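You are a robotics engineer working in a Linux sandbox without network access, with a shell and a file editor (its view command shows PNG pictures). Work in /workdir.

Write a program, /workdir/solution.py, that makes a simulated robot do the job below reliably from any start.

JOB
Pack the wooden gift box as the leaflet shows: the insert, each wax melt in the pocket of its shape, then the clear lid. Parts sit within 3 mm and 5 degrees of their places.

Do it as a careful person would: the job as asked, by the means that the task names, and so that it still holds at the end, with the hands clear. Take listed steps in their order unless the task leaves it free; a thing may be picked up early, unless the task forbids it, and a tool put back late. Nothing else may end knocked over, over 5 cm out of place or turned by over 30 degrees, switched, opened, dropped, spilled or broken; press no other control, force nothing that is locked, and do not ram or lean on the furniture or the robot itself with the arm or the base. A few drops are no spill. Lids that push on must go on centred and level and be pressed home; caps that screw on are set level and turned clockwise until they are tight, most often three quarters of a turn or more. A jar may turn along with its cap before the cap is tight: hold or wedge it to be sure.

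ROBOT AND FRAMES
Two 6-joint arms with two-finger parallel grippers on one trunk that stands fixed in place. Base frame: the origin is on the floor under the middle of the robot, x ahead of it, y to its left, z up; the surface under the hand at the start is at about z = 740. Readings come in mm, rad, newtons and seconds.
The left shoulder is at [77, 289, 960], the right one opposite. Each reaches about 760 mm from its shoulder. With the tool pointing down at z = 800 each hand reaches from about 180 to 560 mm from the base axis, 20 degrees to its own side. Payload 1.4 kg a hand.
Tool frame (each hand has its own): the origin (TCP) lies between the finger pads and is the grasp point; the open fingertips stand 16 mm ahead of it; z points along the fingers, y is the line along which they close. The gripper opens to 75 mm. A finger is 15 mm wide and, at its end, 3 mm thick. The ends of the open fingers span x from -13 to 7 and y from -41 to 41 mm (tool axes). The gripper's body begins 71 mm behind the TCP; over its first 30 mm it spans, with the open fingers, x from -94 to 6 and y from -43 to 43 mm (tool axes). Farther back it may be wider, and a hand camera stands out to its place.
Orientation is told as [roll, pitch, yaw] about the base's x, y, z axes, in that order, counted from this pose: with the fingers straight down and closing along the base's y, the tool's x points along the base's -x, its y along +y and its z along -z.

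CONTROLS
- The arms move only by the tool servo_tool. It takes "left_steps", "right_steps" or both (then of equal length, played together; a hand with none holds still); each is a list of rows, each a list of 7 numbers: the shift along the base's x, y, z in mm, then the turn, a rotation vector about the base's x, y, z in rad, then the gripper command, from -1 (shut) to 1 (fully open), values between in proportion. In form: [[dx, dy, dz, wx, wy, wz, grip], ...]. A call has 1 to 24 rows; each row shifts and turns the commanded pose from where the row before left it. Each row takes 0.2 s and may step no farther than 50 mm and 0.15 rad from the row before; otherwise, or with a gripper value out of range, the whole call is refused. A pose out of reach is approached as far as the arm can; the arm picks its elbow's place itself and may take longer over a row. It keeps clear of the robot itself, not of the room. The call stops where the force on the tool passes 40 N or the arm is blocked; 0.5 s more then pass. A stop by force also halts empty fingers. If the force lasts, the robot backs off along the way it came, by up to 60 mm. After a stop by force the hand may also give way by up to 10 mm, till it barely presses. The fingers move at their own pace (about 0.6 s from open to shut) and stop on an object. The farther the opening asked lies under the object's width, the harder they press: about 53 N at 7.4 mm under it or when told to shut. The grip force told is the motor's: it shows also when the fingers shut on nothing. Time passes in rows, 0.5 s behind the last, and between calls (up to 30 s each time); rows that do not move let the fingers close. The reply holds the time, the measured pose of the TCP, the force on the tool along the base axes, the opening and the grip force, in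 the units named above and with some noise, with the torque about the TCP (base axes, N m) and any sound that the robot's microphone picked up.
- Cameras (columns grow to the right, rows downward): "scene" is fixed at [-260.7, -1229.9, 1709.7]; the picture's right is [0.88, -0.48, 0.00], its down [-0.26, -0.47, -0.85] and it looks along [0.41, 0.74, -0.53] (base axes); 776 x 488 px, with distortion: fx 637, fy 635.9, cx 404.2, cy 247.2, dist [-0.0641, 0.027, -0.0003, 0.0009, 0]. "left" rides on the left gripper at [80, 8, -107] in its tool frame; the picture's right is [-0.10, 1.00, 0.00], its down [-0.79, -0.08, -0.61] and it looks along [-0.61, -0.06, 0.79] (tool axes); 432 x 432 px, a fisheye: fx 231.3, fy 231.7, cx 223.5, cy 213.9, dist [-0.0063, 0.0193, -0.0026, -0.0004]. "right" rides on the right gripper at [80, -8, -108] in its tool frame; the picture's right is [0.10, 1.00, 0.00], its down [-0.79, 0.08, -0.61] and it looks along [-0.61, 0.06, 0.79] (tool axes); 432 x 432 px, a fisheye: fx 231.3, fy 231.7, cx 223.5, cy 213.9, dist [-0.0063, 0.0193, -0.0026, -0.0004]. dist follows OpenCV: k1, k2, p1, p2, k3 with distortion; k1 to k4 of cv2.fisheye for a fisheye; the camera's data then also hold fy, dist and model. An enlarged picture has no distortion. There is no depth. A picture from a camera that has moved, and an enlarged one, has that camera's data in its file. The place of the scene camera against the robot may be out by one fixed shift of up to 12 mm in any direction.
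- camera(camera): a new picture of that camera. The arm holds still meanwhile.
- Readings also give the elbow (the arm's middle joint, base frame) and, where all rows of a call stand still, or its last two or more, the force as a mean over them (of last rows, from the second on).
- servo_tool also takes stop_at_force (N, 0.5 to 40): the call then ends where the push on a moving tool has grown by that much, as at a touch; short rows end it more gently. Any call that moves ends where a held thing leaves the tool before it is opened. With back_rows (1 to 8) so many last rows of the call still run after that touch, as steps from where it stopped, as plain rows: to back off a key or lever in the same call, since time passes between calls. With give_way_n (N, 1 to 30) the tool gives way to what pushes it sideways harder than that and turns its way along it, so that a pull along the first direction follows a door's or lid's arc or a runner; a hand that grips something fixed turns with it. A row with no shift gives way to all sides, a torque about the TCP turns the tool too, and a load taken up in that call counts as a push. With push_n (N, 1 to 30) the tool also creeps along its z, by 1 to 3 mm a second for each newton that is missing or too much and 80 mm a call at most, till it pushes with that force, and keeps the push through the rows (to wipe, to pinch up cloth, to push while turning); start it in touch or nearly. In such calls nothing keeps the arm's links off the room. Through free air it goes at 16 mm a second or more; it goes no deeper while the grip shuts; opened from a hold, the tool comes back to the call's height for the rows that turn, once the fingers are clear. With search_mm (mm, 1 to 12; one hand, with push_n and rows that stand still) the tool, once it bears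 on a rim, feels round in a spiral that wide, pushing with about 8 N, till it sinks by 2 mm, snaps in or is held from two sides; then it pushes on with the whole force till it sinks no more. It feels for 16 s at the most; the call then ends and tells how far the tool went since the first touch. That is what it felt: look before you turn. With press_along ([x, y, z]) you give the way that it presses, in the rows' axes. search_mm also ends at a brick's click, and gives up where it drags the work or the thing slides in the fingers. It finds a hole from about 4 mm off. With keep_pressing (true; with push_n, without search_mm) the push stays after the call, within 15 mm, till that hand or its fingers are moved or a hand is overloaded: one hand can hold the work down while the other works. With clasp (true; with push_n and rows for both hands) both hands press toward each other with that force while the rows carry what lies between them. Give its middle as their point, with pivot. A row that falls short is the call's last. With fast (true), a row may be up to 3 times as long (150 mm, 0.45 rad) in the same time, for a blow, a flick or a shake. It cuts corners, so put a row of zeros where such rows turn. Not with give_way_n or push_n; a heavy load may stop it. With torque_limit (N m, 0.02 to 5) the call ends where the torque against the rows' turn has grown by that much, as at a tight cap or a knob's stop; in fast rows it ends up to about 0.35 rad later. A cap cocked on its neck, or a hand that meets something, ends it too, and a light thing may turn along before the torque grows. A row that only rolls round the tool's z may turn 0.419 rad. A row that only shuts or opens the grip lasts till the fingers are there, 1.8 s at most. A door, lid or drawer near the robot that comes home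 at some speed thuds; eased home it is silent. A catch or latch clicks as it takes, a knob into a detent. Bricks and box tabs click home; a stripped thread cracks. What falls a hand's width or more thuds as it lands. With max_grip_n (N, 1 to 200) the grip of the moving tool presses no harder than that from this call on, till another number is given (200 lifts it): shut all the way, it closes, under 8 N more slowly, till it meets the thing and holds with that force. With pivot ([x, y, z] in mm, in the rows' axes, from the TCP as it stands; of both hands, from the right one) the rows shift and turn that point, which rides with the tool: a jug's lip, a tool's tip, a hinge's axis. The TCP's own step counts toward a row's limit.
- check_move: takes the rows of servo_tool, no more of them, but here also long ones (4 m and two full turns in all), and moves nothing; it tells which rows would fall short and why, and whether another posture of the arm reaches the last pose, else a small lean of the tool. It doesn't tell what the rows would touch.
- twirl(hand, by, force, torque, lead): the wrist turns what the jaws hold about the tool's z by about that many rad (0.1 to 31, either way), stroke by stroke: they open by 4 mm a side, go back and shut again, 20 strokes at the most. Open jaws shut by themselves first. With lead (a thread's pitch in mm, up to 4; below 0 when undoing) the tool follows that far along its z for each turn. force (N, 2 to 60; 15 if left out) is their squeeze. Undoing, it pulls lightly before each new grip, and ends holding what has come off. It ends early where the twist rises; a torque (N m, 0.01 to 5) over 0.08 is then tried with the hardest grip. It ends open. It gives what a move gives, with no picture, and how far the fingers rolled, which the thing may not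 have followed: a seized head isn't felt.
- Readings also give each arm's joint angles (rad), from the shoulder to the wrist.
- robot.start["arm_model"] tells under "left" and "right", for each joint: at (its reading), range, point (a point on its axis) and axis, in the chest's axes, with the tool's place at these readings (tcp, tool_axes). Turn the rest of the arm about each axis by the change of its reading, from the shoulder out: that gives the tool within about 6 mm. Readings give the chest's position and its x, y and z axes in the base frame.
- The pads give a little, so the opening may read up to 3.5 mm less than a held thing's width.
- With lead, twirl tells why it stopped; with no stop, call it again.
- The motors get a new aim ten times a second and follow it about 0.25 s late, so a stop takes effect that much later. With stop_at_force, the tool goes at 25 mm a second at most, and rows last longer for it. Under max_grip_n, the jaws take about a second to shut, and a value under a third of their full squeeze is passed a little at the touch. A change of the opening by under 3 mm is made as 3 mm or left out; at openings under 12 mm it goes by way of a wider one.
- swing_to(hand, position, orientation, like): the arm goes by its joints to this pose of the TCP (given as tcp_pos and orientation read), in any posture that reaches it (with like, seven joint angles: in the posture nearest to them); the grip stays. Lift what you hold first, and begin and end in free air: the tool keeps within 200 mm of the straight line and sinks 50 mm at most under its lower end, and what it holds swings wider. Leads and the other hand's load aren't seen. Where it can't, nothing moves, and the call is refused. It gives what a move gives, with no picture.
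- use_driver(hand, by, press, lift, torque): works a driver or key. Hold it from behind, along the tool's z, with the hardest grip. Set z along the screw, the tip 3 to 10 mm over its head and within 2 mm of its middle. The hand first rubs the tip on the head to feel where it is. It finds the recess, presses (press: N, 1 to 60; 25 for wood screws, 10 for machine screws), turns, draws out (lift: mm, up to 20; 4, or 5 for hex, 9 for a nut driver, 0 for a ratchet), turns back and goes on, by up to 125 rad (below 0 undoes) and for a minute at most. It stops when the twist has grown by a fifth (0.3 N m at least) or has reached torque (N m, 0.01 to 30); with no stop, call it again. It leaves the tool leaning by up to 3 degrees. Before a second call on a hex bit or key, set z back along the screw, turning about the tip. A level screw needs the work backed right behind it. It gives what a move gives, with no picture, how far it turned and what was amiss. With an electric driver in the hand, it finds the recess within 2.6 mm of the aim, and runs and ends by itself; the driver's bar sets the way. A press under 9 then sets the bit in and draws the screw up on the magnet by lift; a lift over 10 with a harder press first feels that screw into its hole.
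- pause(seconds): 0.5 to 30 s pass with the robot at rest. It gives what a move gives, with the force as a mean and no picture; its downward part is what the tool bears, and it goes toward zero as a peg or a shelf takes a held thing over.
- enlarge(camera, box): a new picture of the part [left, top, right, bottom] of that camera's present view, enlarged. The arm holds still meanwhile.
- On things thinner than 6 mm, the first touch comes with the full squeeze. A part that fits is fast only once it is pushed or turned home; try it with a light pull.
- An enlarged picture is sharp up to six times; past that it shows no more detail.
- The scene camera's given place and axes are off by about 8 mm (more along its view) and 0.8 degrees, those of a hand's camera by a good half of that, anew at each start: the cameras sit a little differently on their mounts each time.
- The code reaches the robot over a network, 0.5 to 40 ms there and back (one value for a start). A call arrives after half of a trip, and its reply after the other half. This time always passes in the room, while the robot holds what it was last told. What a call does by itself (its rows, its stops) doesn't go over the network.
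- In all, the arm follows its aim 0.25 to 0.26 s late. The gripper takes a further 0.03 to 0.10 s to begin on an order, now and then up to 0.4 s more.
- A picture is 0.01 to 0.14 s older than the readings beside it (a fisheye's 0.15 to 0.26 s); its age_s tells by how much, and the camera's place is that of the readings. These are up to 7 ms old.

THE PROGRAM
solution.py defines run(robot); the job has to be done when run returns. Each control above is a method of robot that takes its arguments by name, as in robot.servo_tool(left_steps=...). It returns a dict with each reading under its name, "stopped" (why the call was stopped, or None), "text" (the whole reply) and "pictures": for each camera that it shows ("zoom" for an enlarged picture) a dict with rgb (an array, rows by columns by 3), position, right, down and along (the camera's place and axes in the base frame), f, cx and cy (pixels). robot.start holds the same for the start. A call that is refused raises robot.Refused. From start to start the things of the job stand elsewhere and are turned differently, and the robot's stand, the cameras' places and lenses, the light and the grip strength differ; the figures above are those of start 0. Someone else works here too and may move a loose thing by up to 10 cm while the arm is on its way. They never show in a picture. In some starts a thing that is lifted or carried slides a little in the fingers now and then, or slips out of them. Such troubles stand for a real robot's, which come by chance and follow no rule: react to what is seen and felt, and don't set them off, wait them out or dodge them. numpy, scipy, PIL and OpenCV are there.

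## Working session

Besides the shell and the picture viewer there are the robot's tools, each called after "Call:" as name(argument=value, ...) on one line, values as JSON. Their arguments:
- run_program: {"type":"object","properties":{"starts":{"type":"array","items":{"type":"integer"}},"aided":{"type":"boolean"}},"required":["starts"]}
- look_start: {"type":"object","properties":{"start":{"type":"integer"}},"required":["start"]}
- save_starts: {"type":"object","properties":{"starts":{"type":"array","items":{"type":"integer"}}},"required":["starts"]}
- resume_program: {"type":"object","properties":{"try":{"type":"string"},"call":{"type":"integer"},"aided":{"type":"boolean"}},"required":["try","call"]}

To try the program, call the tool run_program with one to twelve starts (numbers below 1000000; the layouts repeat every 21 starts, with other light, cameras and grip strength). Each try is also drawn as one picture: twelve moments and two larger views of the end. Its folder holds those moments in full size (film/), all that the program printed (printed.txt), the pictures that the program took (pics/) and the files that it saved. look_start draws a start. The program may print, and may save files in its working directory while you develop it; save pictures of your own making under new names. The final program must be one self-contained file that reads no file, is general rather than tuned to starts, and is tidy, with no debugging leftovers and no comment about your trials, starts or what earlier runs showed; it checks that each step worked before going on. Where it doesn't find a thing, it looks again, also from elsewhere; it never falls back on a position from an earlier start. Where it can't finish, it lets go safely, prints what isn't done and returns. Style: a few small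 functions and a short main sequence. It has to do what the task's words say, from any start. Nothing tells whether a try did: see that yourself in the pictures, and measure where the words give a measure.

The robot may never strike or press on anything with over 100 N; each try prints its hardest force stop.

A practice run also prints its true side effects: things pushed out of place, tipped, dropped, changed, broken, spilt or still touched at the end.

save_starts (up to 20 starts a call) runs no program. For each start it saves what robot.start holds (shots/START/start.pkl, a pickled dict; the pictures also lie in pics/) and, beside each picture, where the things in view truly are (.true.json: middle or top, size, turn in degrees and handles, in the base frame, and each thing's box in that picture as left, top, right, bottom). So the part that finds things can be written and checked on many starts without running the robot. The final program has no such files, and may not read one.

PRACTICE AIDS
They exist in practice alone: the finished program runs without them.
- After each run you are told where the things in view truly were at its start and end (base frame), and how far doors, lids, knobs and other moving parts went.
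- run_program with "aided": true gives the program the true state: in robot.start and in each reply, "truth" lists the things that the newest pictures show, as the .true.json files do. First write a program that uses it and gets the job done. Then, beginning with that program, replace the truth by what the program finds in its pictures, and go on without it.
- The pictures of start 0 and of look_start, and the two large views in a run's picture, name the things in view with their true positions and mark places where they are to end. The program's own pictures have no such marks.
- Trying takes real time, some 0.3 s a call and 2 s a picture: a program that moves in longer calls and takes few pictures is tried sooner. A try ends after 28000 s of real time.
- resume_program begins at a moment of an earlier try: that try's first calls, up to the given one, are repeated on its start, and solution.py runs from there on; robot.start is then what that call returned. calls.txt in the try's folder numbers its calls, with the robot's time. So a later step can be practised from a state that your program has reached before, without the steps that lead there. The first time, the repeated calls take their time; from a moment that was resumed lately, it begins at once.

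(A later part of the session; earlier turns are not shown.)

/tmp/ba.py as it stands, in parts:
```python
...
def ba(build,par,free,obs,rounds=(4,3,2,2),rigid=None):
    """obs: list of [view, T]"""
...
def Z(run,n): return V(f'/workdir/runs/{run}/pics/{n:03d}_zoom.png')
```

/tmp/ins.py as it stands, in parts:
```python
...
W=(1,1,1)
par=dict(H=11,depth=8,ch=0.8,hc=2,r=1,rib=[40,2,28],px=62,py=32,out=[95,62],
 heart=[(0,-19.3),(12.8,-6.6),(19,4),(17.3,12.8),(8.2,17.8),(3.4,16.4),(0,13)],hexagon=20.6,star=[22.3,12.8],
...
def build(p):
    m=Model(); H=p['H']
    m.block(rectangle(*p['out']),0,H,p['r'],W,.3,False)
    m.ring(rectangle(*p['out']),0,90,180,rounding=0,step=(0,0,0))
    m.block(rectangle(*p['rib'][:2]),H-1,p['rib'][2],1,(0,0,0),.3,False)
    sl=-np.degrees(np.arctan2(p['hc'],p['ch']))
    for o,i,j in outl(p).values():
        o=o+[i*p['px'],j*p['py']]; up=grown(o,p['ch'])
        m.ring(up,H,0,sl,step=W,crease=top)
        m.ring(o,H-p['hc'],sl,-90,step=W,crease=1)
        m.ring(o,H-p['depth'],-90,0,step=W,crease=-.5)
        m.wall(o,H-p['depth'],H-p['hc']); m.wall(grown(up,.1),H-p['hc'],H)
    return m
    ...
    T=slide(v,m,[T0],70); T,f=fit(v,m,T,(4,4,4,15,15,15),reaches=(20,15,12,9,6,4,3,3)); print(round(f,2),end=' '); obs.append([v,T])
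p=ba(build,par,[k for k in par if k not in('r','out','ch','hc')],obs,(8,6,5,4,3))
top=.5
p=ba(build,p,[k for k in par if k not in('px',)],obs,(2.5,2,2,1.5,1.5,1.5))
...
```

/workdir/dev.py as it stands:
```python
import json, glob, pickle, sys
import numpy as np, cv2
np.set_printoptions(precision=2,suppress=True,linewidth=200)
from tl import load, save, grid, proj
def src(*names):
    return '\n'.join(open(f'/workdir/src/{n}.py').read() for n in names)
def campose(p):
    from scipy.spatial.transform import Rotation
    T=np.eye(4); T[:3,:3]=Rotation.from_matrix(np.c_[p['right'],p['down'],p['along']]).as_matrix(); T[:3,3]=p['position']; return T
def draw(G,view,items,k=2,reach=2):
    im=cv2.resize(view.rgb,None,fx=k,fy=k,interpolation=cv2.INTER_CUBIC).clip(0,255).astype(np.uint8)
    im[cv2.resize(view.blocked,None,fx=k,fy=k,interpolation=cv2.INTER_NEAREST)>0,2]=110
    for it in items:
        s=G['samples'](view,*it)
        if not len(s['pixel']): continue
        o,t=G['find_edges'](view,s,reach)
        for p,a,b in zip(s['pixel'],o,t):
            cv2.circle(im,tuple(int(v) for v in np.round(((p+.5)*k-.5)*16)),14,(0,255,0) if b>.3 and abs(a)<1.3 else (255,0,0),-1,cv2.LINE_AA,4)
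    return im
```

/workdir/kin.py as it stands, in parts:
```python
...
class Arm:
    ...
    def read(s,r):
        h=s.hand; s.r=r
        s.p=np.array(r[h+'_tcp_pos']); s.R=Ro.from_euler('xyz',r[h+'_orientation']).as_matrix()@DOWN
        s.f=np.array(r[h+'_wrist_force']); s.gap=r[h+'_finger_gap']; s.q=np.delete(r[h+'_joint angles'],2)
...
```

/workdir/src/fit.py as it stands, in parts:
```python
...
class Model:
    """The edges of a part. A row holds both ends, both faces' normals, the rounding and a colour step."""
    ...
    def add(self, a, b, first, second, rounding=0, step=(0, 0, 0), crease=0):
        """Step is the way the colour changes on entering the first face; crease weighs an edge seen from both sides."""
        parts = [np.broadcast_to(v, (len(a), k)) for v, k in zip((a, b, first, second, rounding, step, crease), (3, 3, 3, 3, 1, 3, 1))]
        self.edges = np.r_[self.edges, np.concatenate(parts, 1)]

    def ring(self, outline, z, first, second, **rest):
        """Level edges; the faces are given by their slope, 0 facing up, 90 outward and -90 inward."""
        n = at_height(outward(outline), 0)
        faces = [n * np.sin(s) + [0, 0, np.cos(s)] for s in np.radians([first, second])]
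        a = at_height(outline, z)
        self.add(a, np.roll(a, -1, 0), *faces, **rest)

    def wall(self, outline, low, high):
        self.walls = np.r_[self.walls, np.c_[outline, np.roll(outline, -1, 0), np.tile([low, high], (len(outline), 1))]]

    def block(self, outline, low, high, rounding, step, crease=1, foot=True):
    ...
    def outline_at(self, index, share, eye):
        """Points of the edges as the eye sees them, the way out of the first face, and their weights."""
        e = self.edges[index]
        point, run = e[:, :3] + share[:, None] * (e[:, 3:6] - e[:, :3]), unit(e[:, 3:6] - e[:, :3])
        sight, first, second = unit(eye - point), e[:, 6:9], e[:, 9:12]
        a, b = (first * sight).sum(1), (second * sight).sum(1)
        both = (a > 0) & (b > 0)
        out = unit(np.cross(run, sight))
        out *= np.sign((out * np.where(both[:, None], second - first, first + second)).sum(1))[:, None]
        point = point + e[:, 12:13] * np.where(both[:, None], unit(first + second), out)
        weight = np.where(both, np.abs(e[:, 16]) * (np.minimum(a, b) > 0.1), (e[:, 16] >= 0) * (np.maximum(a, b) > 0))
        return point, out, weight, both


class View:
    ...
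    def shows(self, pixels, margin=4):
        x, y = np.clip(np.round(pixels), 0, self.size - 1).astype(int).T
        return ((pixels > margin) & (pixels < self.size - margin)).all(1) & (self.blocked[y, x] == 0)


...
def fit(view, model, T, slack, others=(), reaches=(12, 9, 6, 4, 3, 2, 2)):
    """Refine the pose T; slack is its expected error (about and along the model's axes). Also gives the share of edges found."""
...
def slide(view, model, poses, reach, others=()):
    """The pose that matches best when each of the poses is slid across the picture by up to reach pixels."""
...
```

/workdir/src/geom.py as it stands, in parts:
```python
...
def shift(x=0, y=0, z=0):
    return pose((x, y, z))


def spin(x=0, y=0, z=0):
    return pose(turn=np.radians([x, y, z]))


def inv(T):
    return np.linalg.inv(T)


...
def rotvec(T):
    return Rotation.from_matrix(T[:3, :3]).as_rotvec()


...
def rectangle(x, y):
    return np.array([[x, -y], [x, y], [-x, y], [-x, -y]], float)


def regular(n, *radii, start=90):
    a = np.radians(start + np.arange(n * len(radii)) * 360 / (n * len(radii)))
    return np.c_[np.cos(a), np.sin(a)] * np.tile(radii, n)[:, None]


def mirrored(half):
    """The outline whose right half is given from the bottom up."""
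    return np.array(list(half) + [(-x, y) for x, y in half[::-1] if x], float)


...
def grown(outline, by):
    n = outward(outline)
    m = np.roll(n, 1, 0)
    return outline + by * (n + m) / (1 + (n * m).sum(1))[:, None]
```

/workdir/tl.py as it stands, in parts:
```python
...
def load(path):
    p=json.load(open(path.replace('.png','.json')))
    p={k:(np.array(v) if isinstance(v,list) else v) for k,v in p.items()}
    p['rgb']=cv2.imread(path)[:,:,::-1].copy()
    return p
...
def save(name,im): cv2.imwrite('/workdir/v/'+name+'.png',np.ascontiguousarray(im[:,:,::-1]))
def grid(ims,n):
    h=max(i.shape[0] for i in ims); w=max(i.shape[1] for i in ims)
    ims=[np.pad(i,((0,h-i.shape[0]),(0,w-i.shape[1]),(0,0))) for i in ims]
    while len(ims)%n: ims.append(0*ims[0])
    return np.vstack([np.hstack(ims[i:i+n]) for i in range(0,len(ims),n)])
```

View /workdir/v/a.png

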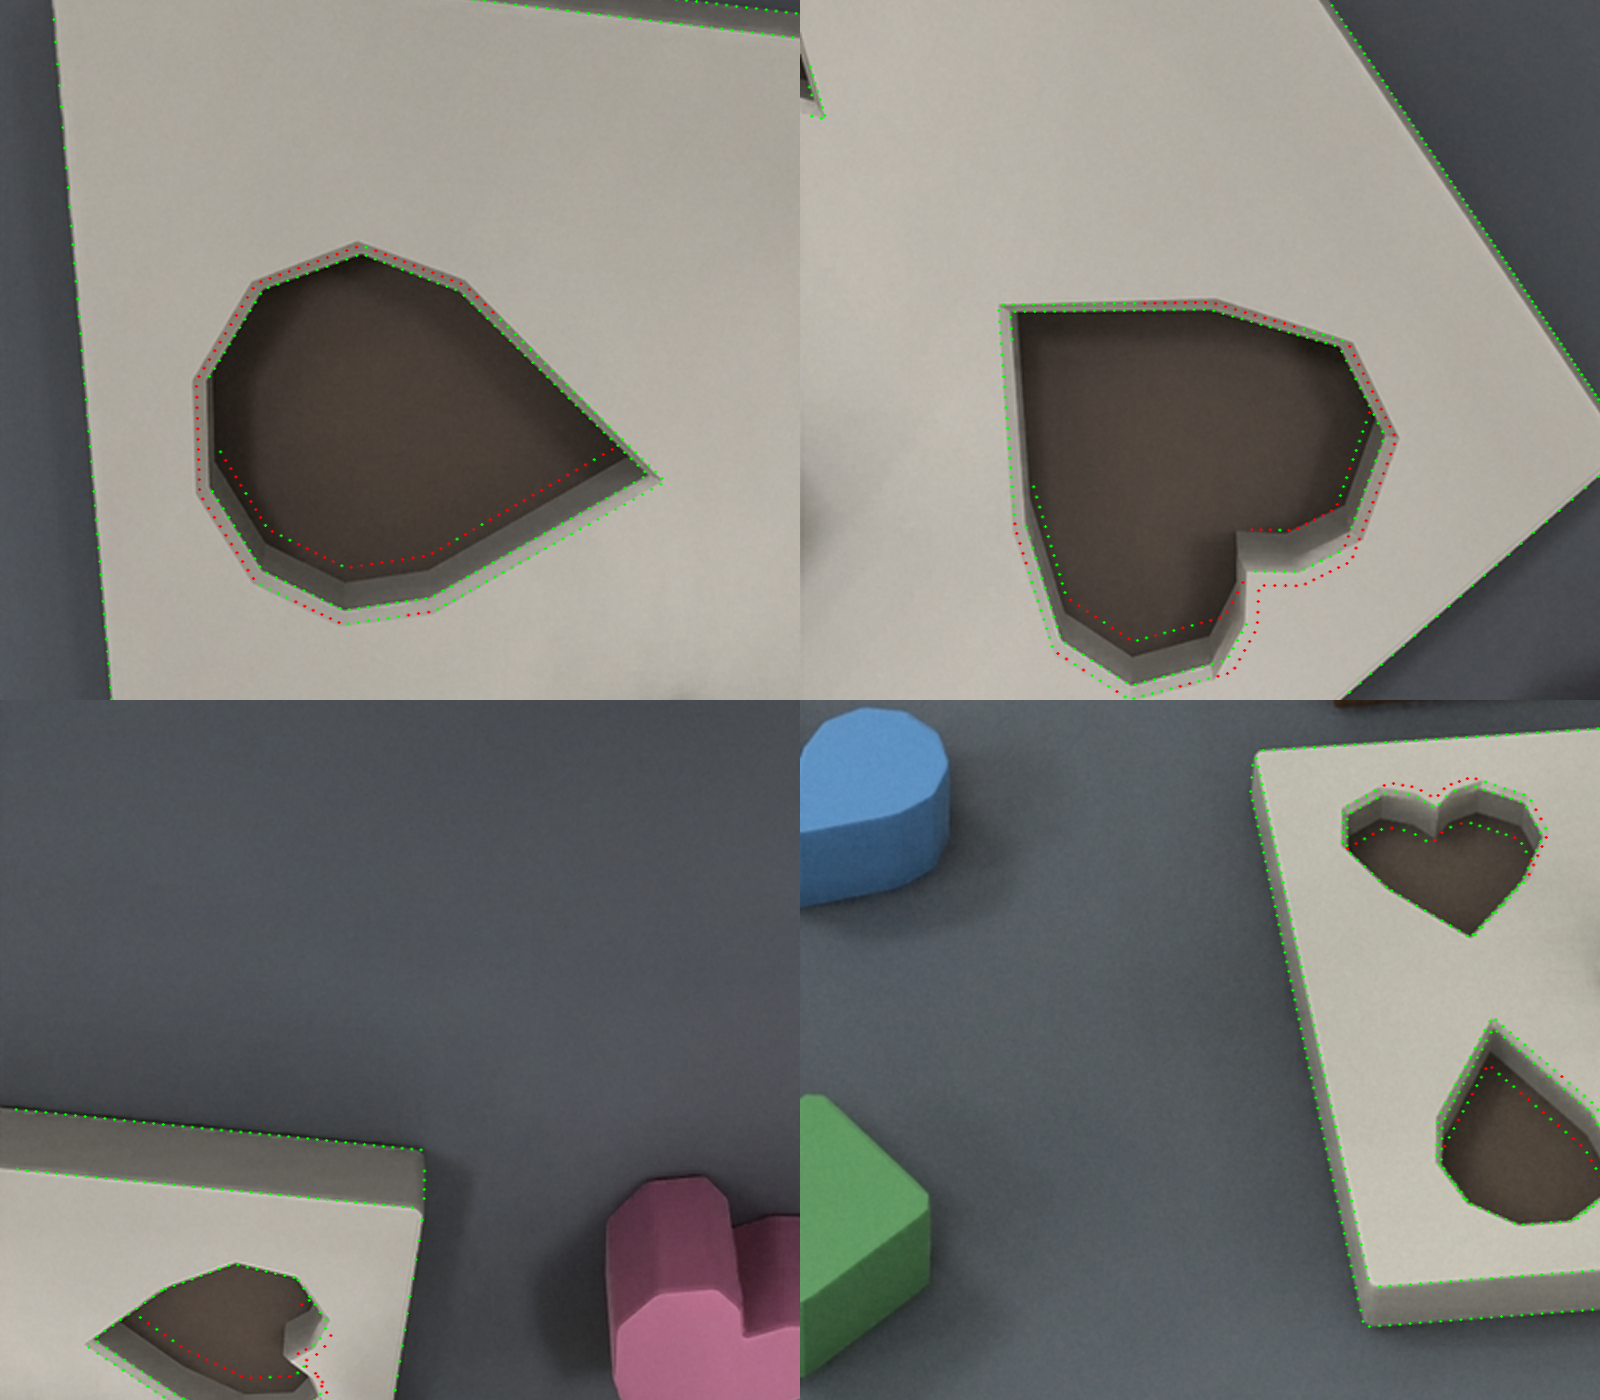

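```bash
cd /workdir; python3 - <<'E'
s=open('src/fit.py').read()
s=s.replace("out *= np.sign((out * np.where(both[:, None], second - first, first + second)).sum(1))[:, None]",
"out *= np.sign((out * np.where(both[:, None], (second - first) * np.where(e[:, 16:] < 0, -1, 1), first + second)).sum(1))[:, None]")
s=s.replace('''"""Step is the way the colour changes on entering the first face; crease weighs an edge seen from both sides."""''','''"""Step: the colour change on entering the first face. Crease: the weight where both faces show, below 0 if concave."""''')
open('src/fit.py','w').write(s)
s=open('/tmp/ins.py').read()
s=s.replace("H=11,depth=8,ch=0.8,hc=2","H=12,depth=9,ch=1,hc=1")
s=s.replace("m.ring(rectangle(*p['out']),0,90,180,rounding=0,step=(0,0,0))","m.ring(rectangle(*p['out']),0,90,180,rounding=0,step=W)")
s=s.replace("up=grown(o,p['ch'])","up=grown(o,p['ch2' if (i,j)==(-1,1) else 'ch'])").replace("r=1,","r=1,ch2=.7,hc2=.7,").replace("H-p['hc'],sl,-90","H-p['hc2' if (i,j)==(-1,1) else 'hc'],sl,-90").replace("'out','ch','hc')","'out','ch','hc','ch2','hc2')")
open('/tmp/ins.py','w').write(s)
E
python3 /tmp/ins.py
```

```text
0.93 0.75 0.9 0.93 0.87 0.73 0.92 0.98 0.55 0.97 0.86 0.92 0.88 rms 0.24332273081458816 inl 0.7347952752529676
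rms 0.18700607540432393 inl 0.538191506503578
H 10.99
depth 7.7
ch 0.95
hc 1.14
r 0.82
ch2 1.08
hc2 1.26
rib [40.05, 2.06, 26.69]
px 62.0
py 32.03
out [94.98, 61.96]
heart [[0.0, -19.25], [12.88, -6.5], [19.01, 3.85], [17.34, 12.69], [7.94, 18.02], [3.62, 16.57], [0.0, 12.85]]
hexagon 20.62
star [22.26, 12.87]
drop [[4.57, -18.81], [12.15, -13.65], [15.49, -5.13], [13.47, 3.69], [0.0, 23.69]]
square 17.53
triangle [[16.84, -13.69], [20.29, -7.32], [3.82, 21.24]]
```

```bash
cd /workdir
cat > /tmp/melt.py <<'E'
exec(open('/tmp/ba.py').read())
p0,_=pickle.load(open('/tmp/ins.pkl','rb'))
COL=dict(heart=(225,130,170),hexagon=(215,130,45),star=(225,195,30),drop=(100,160,225),square=(100,170,100),triangle=(150,100,215))
PO=dict(heart=mirrored([tuple(v) for v in p0['heart']]),hexagon=regular(6,20.62,start=0),star=regular(5,*p0['star']),drop=mirrored([tuple(v) for v in p0['drop']]),triangle=mirrored([tuple(v) for v in p0['triangle']]))
import ast
def truth(run,k):
    T=[ast.literal_eval(l[:l.index('}')+1]) for l in open(f'runs/{run}/printed.txt') if l.startswith('{')]
    i=[i for i,t in enumerate(T) if k in t['name']][0]; return Z(run,3+i),(*T[i]['centre'][:2],T[i]['yaw'])
own=dict(heart=[(58,64,52),(291,-87,72)],drop=[(70,75),(302,-27,97)],square=[(81,87),(236,29,180)],hexagon=[(95,101),(246,166,11)],star=[(107,113),(330,102,-6)],triangle=[(118,),(234,98,142)])
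ims=[]
for k in COL:
    c=np.array(COL[k],float); c-=c.mean()
    def build(p):
        o=grown(PO[k],-p['c']) if k!='square' else mirrored([(p['s'],-17.5+p['c']),(17.5-p['c'],-p['s']),(17.5-p['c'],p['s']),(p['s'],17.5-p['c'])])
        m=Model(); m.block(o,0,22,p['r'],c,.7); return m
    par=dict(c=1,r=.8,s=14); m=build(par); obs=[]
    for v,(x,y,a) in [(Z('007_start9',n),own[k][1]) for n in own[k][0]]+[truth(r,k) for r in('004_start19','004_start8','004_start5')]:
        T0=shift(x,y,740)@spin(z=a)
        T=slide(v,m,[T0],130); T,f=fit(v,m,T,(3,3,5,15,15,15),reaches=(20,15,12,9,6,4,3,3)); print(round(f,2),end=' ')
        if f>.6: obs.append([v,T])
    p=ba(build,par,['c','r','s'],obs,(4,3,3,2,2)); print(k,{a:round(float(b),2) for a,b in p.items()})
    ims.append(draw(globals(),obs[1][0],[(build(p),obs[1][1])],1)[:432,:432])
save('a',grid(ims,3))
E
python3 /tmp/melt.py
cat > /tmp/box.py <<'E'
exec(open('/tmp/ba.py').read())
WOOD=(1,0,-1)
def build(p):
    m=Model(); z=p['z']
    m.block(rectangle(106,73),0,z[0],p['r'],WOOD,0)
    R=rectangle(106,73); o=p['o']
    m.ring(grown(R,-o[0]),z[1],40,90,step=WOOD,crease=1)
    m.ring(grown(R,-o[1]),18,0,40,crease=.5)
    m.ring(grown(R,-o[2]),18,0,-40,crease=.5)
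    m.ring(grown(R,-o[3]),z[2],-40,-90,step=WOOD,crease=1)
    m.ring(grown(R,-o[3]),z[3],-90,0,crease=-.5)
    m.wall(grown(R,-o[0]),0,z[1]); m.wall(grown(R,-o[1]),0,18);m.wall(grown(R,-o[3]),0,z[2]); m.wall(grown(R,-o[2]),0,18)
    return m
par=dict(z=[5,15.5,16.5,5],o=[3,5.5,8.5,10],r=1.5)
m=build(par); obs=[]
for v,(x,y,a) in [(Z('007_start9',n),(468,25,-90)) for n in (130,135,136,142,148)]+[(Z('003_start8',6),(618,-25,-90))]:
    T0=shift(x,y,740)@spin(z=a)
    T=slide(v,m,[T0],70); T,f=fit(v,m,T,(3,3,3,10,10,10),reaches=(20,15,12,9,6,4,3,3)); print(round(f,2),end=' '); obs.append([v,T])
p=ba(build,par,['z','o','r'],obs,(5,4,3,3,2,2,1.5))
for k,v in p.items(): print(k,np.round(v,2).tolist())
m=build(p)
save('b',grid([draw(globals(),obs[1][0],[(m,obs[1][1])])[364:,:],draw(globals(),obs[2][0],[(m,obs[2][1])])[300:800],draw(globals(),obs[5][0],[(m,obs[5][1])])[150:650,150:1014],draw(globals(),obs[5][0],[(m,obs[5][1])])[474:,300:1164]],2))
E
python3 /tmp/box.py
```

```text
0.77 0.77 0.79 0.84 0.66 0.69 rms 0.2505067759321981 inl 0.5655692914786391
heart {'c': 1.12, 'r': 1.17, 's': 14.0}
0.84 0.88 0.85 0.8 0.88 rms 0.2959833112381294 inl 0.6114477127065512
hexagon {'c': 0.47, 'r': 0.12, 's': 14.0}
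0.93 0.82 0.94 0.89 0.71 rms 0.2514209674171115 inl 0.7103245102590737
star {'c': 0.55, 'r': 0.83, 's': 14.0}
1.0 1.0 0.9 1.0 0.85 rms 0.23204548486399212 inl 0.7392113405998265
drop {'c': 0.83, 'r': 1.04, 's': 14.0}
1.0 0.98 1.0 0.95 0.94 rms 0.20685545777692382 inl 0.78361999531958
square {'c': 0.53, 'r': 0.93, 's': 14.26}
0.93 0.86 0.76 0.96 rms 0.23355209416063547 inl 0.7363055877918664
triangle {'c': 0.62, 'r': 0.91, 's': 14.0}
0.76 0.5 0.47 0.75 0.83 0.68 rms 0.23381640439632248 inl 0.44925897586798064
z [5.47, 15.84, 16.44, 5.81]
o [3.78, 5.76, 8.33, 9.89]
r 0.15
```

View /workdir/v/b.png

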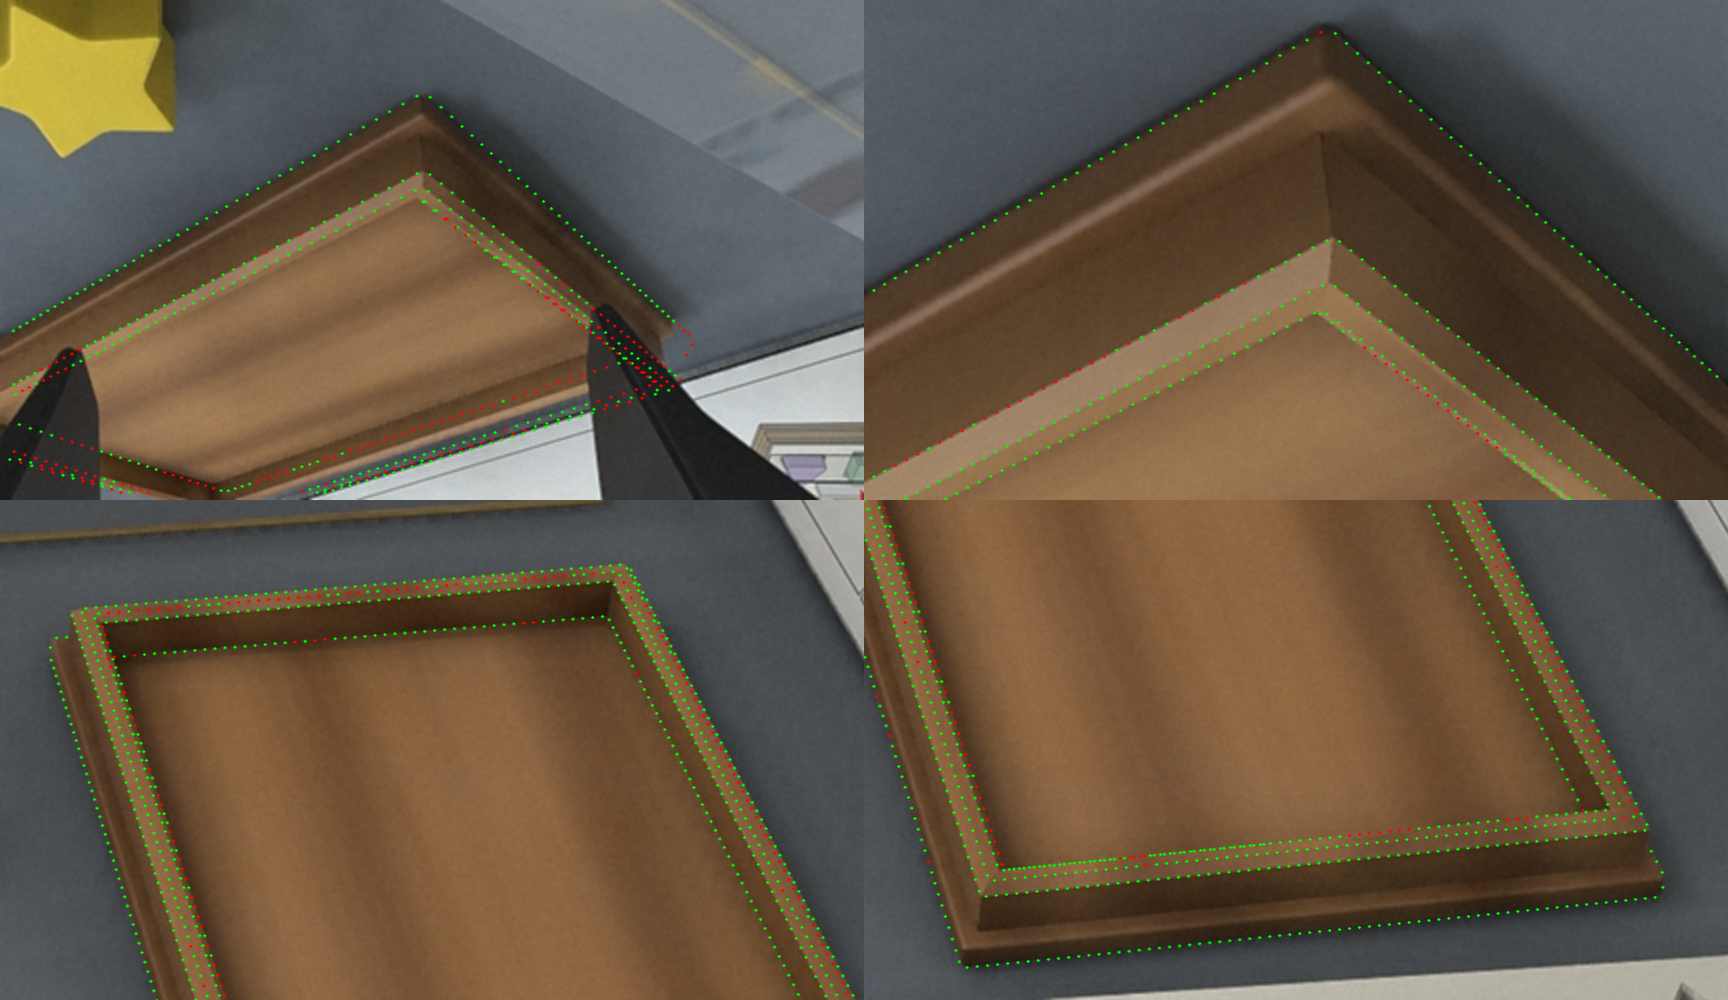

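```bash
cd /workdir
python3 - <<'E'
s=open('/workdir/src/fit.py').read()
s=s.replace('''        out *= np.sign((out * np.where(both[:, None], (second - first) * np.where(e[:, 16:] < 0, -1, 1), first + second)).sum(1))[:, None]
''','''        hint = np.where(both[:, None], (second - first) * np.where(e[:, 16:] < 0, -1, 1), first + second)
        out[(out * hint).sum(1) < 0] *= -1
''')
s=s.replace('''        return point, out, weight, both
''','''        return point, out, np.where(second.any(1), weight, e[:, 16]), both
''')
s=s.replace('''    def wall(self, outline''','''    def line(self, points, out, step, rounding=0, weight=1):
        """A border that always shows. Without a way out it is one side of a wire."""
        points = np.array(points, float)
        self.add(points[:-1], points[1:], out, 0, rounding, step, weight)

    def wall(self, outline''')
open('/workdir/src/fit.py','w').write(s)
E
cat > src/parts.py <<'E'


# ---------------------------------------------------------------- the parts (each has its origin in the middle of its foot)

TABLE = 740
BRIGHT, WOOD, GOLD, RED = (1, 1, 1), (1, 0, -1), (1, 0.7, -1.7), (2, -1.3, -0.7)
FLOOR, RIM = 6, 18  # heights of the box
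PLATE, POCKET, RIB = 12, 4, 28  # heights of the insert
MELT = 22
POCKETS = {  # in the leaflet's order: place in the insert, outline, colour of the melt
    "star": ((62, 32), regular(5, 22.26, 12.87), (225, 195, 30)),
    "hexagon": ((0, 32), regular(6, 20.62, start=0), (215, 130, 45)),
    "heart": ((-62, 32), mirrored([(0, -19.25), (12.88, -6.5), (19.01, 3.85), (17.34, 12.69), (7.94, 18.02), (3.62, 16.57), (0, 12.85)]), (225, 130, 170)),
    "triangle": ((62, -32), mirrored([(16.7, -13.7), (20.29, -7.32), (3.8, 21.26)]), (150, 100, 215)),
    "square": ((0, -32), rectangle(17.52, 17.52), (100, 170, 100)),
    "drop": ((-62, -32), mirrored([(4.57, -18.81), (12.15, -13.65), (15.49, -5.13), (13.47, 3.69), (0, 23.69)]), (100, 160, 225)),
}


def melt_outline(name):
    if name == "square":
        return mirrored([(14, -16.5), (16.5, -14), (16.5, 14), (14, 16.5)])
    return grown(POCKETS[name][1], -1)


def melt_model(name):
    model, colour = Model(), np.array(POCKETS[name][2], float)
    model.block(melt_outline(name), 0, MELT, 0.9, colour - colour.mean(), 0.7)
    return model


def insert_model():
    model = Model()
    model.block(rectangle(95, 62), 0, PLATE, 0.8, BRIGHT, 0.3, foot=False)
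    model.ring(rectangle(95, 62), 1, 90, 180, step=BRIGHT)
    model.block(rectangle(40, 2), PLATE - 1, RIB - 0.3, 1, (0, 0, 0), 0.3, foot=False)
    for place, outline, _ in POCKETS.values():
        low, high = outline + place, grown(outline, 1) + place
        model.ring(high, PLATE, 0, -48, step=BRIGHT)
        model.ring(low, PLATE - 1.15, -48, -90, step=BRIGHT, crease=1)
        model.ring(low, POCKET + 0.3, -90, 0, step=BRIGHT, crease=-0.6)
        model.wall(low, POCKET, PLATE - 1)
        model.wall(high, PLATE - 1, PLATE)
    return model


def box_model():
    model, base = Model(), rectangle(106, 73)
    model.block(base, 0, FLOOR - 0.3, 0.3, WOOD, 0)
    model.ring(grown(base, -3.9), RIM - 2, 45, 90, step=WOOD, crease=1)
    model.ring(grown(base, -5.9), RIM, 0, 45)
    model.ring(grown(base, -9.9), RIM - 1.5, -45, -90, step=WOOD, crease=1)
    model.ring(grown(base, -9.9), FLOOR, -90, 0, crease=-0.3)
    for inset, high in ((3.9, RIM - 2), (5.9, RIM), (8.4, RIM), (9.9, RIM - 1.5)):
        model.wall(grown(base, -inset), 0, high)
    return model
E
cat > src/arm.py <<'E'


# ---------------------------------------------------------------- the arms

SIDE = {"left": 1, "right": -1}
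UPPER, FORE, WRIST, HAND, CRANK = 264, np.hypot(245, 60), 74, 166.3, 44
DOWN = spin(y=180)


def tool_pose(side, q):
    """Joints: base, shoulder, elbow, wrist pitch, wrist yaw, roll."""
    q = np.degrees(q)
    return (shift(60, 300 * SIDE[side], 960) @ spin(z=q[0]) @ shift(20) @ spin(y=q[1]) @ shift(z=UPPER) @ spin(y=q[2] - 90)
            @ shift(245, 0, 60) @ spin(y=q[3]) @ shift(WRIST) @ spin(z=q[4]) @ spin(x=q[5]) @ shift(HAND, 0, -CRANK) @ spin(y=90))


def joints(side, T):
    """The joints for tool poses (any number of them), and how far the arm is stretched."""
    x, z = T[..., :3, 0], T[..., :3, 2]
    w = T[..., :3, 3] - HAND * z - CRANK * x - [60, 300 * SIDE[side], 960]
    base = np.arctan2(w[..., 1], w[..., 0])
    c, s = np.cos(base), np.sin(base)
    pitch = np.arctan2(-z[..., 2], z[..., 0] * c + z[..., 1] * s)
    yaw = np.arcsin(np.clip(z[..., 1] * c - z[..., 0] * s, -1, 1))
    under = -np.stack([np.sin(pitch) * c, np.sin(pitch) * s, np.cos(pitch)], -1)
    roll = np.arctan2((x * np.cross(z, under)).sum(-1), (x * under).sum(-1))
    out, up = np.hypot(w[..., 0], w[..., 1]) - 20 - WRIST * np.cos(pitch), w[..., 2] + WRIST * np.sin(pitch)
    stretch = np.hypot(out, up)
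    shoulder = np.arctan2(out, up) - np.arccos(np.clip((UPPER ** 2 + stretch ** 2 - FORE ** 2) / (2 * UPPER * stretch), -1, 1))
    elbow = np.arccos(np.clip((stretch ** 2 - UPPER ** 2 - FORE ** 2) / (2 * UPPER * FORE), -1, 1)) + np.arctan2(60, 245)
    return np.stack([base, shoulder, elbow, pitch - shoulder - elbow + np.pi / 2, yaw, roll], -1), stretch
E
cat > /tmp/h.py <<'E'
np.set_printoptions(precision=2,suppress=True,linewidth=200)
LOG=open('log.txt','w')
def log(*a): print(*a,file=LOG,flush=True)
import pickle
def campose(p):
    T=np.eye(4); T[:3,:3]=Rotation.from_matrix(np.c_[p['right'],p['down'],p['along']]).as_matrix(); T[:3,3]=p['position']; return T
def TP(x,y,z,head=0,lean=0): return shift(x,y,z)@spin(z=head)@spin(y=-lean)@DOWN
class H:
    def __init__(s,robot,side):
        s.robot,s.side=robot,side; s.take(robot.start); s.cmd=s.read.copy(); s.g=1
        s.lens=robot.start['pictures'][side]; s.mount=inv(s.read)@campose(s.lens)
    def take(s,r):
        s.r=r; T=np.eye(4); T[:3,:3]=Rotation.from_euler('xyz',r[s.side+'_orientation']).as_matrix(); T=T@DOWN; T[:3,3]=r[s.side+'_tcp_pos']; s.read=T
        s.q=joints(s.side,T)[0]; s.gap=r[s.side+'_finger_gap']; s.f=np.array(r[s.side+'_wrist_force'])
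    def send(s,T,step=30,hold=0,**k):
        d=T[:3,3]-s.cmd[:3,3]; w=rotvec(T@inv(s.cmd)); n=int(max(1,np.ceil(np.linalg.norm(d)/step),np.ceil(np.linalg.norm(w)/.13)))
        rows=[[*map(float,d/n),*map(float,w/n),s.g]]*n+[[0,0,0,0,0,0,s.g]]*hold
        for i in range(0,len(rows),24):
            r=s.robot.servo_tool(**{s.side+'_steps':rows[i:i+24]},**k); s.take(r)
            if r['stopped']: s.cmd=s.read.copy(); log('STOP',r['stopped']); return r['stopped']
        s.cmd=T
    def zoom(s,box):
        return s.robot.enlarge(camera=s.side,box=box)['pictures']['zoom']
E
cat > /tmp/e.py <<'E'
def run(robot):
    L,A=H(robot,'left'),H(robot,'right'); D=[]; J=[]
    def shot(h,tag,box=[70,0,370,260]):
        D.append((tag,h.side,h.read.copy(),h.cmd.copy(),h.gap,h.zoom(box),h.mount))
    for h in (L,A):
        shot(h,'fing',[130,120,320,260])
    for g in(0,-.6):
        A.g=g; A.send(A.cmd,hold=4); shot(A,'fing',[130,120,320,260])
    A.g=1
    t=[t for t in robot.start['truth'] if 'insert' in t['name']][0]; x,y,_=t['centre']
    L.send(TP(300,400,950))
    A.send(TP(x-20,y,900,0,20))
    for hd,ln,z in[(0,15,830),(40,15,830),(-40,15,830),(-80,10,830),(80,10,830),(0,40,830),(50,35,830),(-40,35,830),(10,25,880),(20,40,800)]:
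        A.send(TP(x+25*np.cos(np.radians(hd)),y+25*np.sin(np.radians(hd)),z,hd,ln),hold=2); shot(A,'pose')
    c0=joints('right',A.cmd)[0]
    for j,st in enumerate([.003,.004,.006,.008,.012,.015]):
        c=c0.copy()
        for k in [1,2,3,4,5,6,4,3,2,1,0,-1,-2,-3,-4,-5,-6,-4,-2,0]:
            c[j]=c0[j]+k*st; A.send(tool_pose('right',c)); J.append((j,k,c.copy(),A.q.copy()))
            if k in(6,0,-3,-6): shot(A,f'j{j} {k}')
    pickle.dump((D,J,t),open('data.pkl','wb'))
E
cat src/geom.py src/fit.py src/parts.py src/arm.py /tmp/h.py /tmp/e.py > solution.py
```

```text
(no output)
```

Call:
run_program(starts=[13,16], aided=true)

```text
start 13: the program ran to its end; ended at 126 s after 178 calls; force stops 0; side effects: none; picture: runs/008_start13/film.png
truly, at the start (base frame, mm): cream box insert middle [493.0, -232.0, 754.0], turned -5.0 degrees; pink heart wax melt middle [427.0, -4.0, 751.0], turned 123.0 degrees; orange hexagon wax melt middle [385.0, 90.0, 751.0], turned 63.0 degrees; yellow star wax melt middle [347.0, -239.0, 751.0], turned 101.0 degrees; blue drop wax melt middle [393.0, 250.0, 751.0], turned 112.0 degrees; green square wax melt middle [335.0, -84.0, 751.0], turned -93.0 degrees; purple triangle wax melt middle [340.0, -26.0, 751.0], turned 139.0 degrees; clear ribboned lid middle [559.0, 211.0, 767.0], turned 94.0 degrees; wooden gift box middle [568.0, -25.0, 749.0], turned -90.0 degrees; mould funnel middle [423.0, 365.0, 754.0], turned -80.0 degrees; pink mould half middle [528.0, 370.0, 786.0], turned -70.0 degrees; yellow mould band middle [393.0, 465.0, 746.0], turned -99.0 degrees
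truly, at the end (base frame, mm): cream box insert middle [493.0, -232.0, 754.0], turned -5.0 degrees; pink heart wax melt middle [427.0, -4.0, 751.0], turned 123.0 degrees; orange hexagon wax melt middle [385.0, 90.0, 751.0], turned 63.0 degrees; yellow star wax melt middle [347.0, -239.0, 751.0], turned 101.0 degrees; blue drop wax melt middle [393.0, 250.0, 751.0], turned 112.0 degrees; green square wax melt middle [335.0, -84.0, 751.0], turned -93.0 degrees; purple triangle wax melt middle [340.0, -26.0, 751.0], turned 139.0 degrees; clear ribboned lid middle [559.0, 211.0, 767.0], turned 94.0 degrees; wooden gift box middle [568.0, -25.0, 749.0], turned -90.0 degrees; yellow mould band middle [393.0, 465.0, 746.0], turned -99.0 degrees; mould funnel middle [423.0, 365.0, 754.0], turned -80.0 degrees; red mould band middle [393.0, 565.0, 746.0], turned -85.0 degrees; pink mould half middle [528.0, 370.0, 786.0], turned -70.0 degrees; leaflet middle [778.0, -67.0, 873.0], turned -90.0 degrees; steel mould foot middle [508.0, 515.0, 757.0], turned -90.0 degrees; blue mould band middle [423.0, 665.0, 746.0], turned -78.0 degrees

start 16: the program ran to its end; ended at 126 s after 178 calls; force stops 0; side effects: none; picture: runs/008_start16/film.png
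truly, at the start (base frame, mm): cream box insert middle [463.0, -106.0, 754.0], turned -5.0 degrees; pink heart wax melt middle [350.0, 299.0, 751.0], turned 126.0 degrees; orange hexagon wax melt middle [454.0, 103.0, 751.0], turned -156.0 degrees; yellow star wax melt middle [388.0, 155.0, 751.0], turned -65.0 degrees; blue drop wax melt middle [345.0, 2.0, 751.0], turned -74.0 degrees; green square wax melt middle [348.0, 65.0, 751.0], turned -80.0 degrees; purple triangle wax melt middle [416.0, 239.0, 751.0], turned -75.0 degrees; clear ribboned lid middle [500.0, 359.0, 767.0], turned 1.0 degrees; wooden gift box middle [568.0, 125.0, 749.0], turned -90.0 degrees; mould funnel middle [423.0, 515.0, 754.0], turned -80.0 degrees
truly, at the end (base frame, mm): cream box insert middle [463.0, -106.0, 754.0], turned -5.0 degrees; pink heart wax melt middle [350.0, 299.0, 751.0], turned 126.0 degrees; orange hexagon wax melt middle [454.0, 103.0, 751.0], turned -156.0 degrees; yellow star wax melt middle [388.0, 155.0, 751.0], turned -65.0 degrees; blue drop wax melt middle [345.0, 2.0, 751.0], turned -74.0 degrees; green square wax melt middle [348.0, 65.0, 751.0], turned -80.0 degrees; purple triangle wax melt middle [416.0, 239.0, 751.0], turned -75.0 degrees; clear ribboned lid middle [500.0, 359.0, 767.0], turned 1.0 degrees; wooden gift box middle [568.0, 125.0, 749.0], turned -90.0 degrees; mould funnel middle [423.0, 515.0, 754.0], turned -80.0 degrees; pink mould half middle [528.0, 520.0, 786.0], turned -70.0 degrees; yellow mould band middle [393.0, 615.0, 746.0], turned -99.0 degrees; leaflet middle [782.0, 125.0, 873.0], turned -90.0 degrees; red mould band middle [393.0, 715.0, 746.0], turned -85.0 degrees; steel mould foot middle [508.0, 665.0,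 757.0], turned -90.0 degrees
```

```bash
cd /workdir && ls && wc -l src/*.py && ls runs
```

```text
dev.py
kin.py
log.txt
pics
runs
shots
solution.py
src
start0
tl.py
v
   31 src/arm.py
  186 src/fit.py
   81 src/geom.py
   56 src/parts.py
  354 total
002_start1
003_start8
004_start19
004_start5
004_start8
005_start8
006_start9
007_start9
008_start13
008_start16
```

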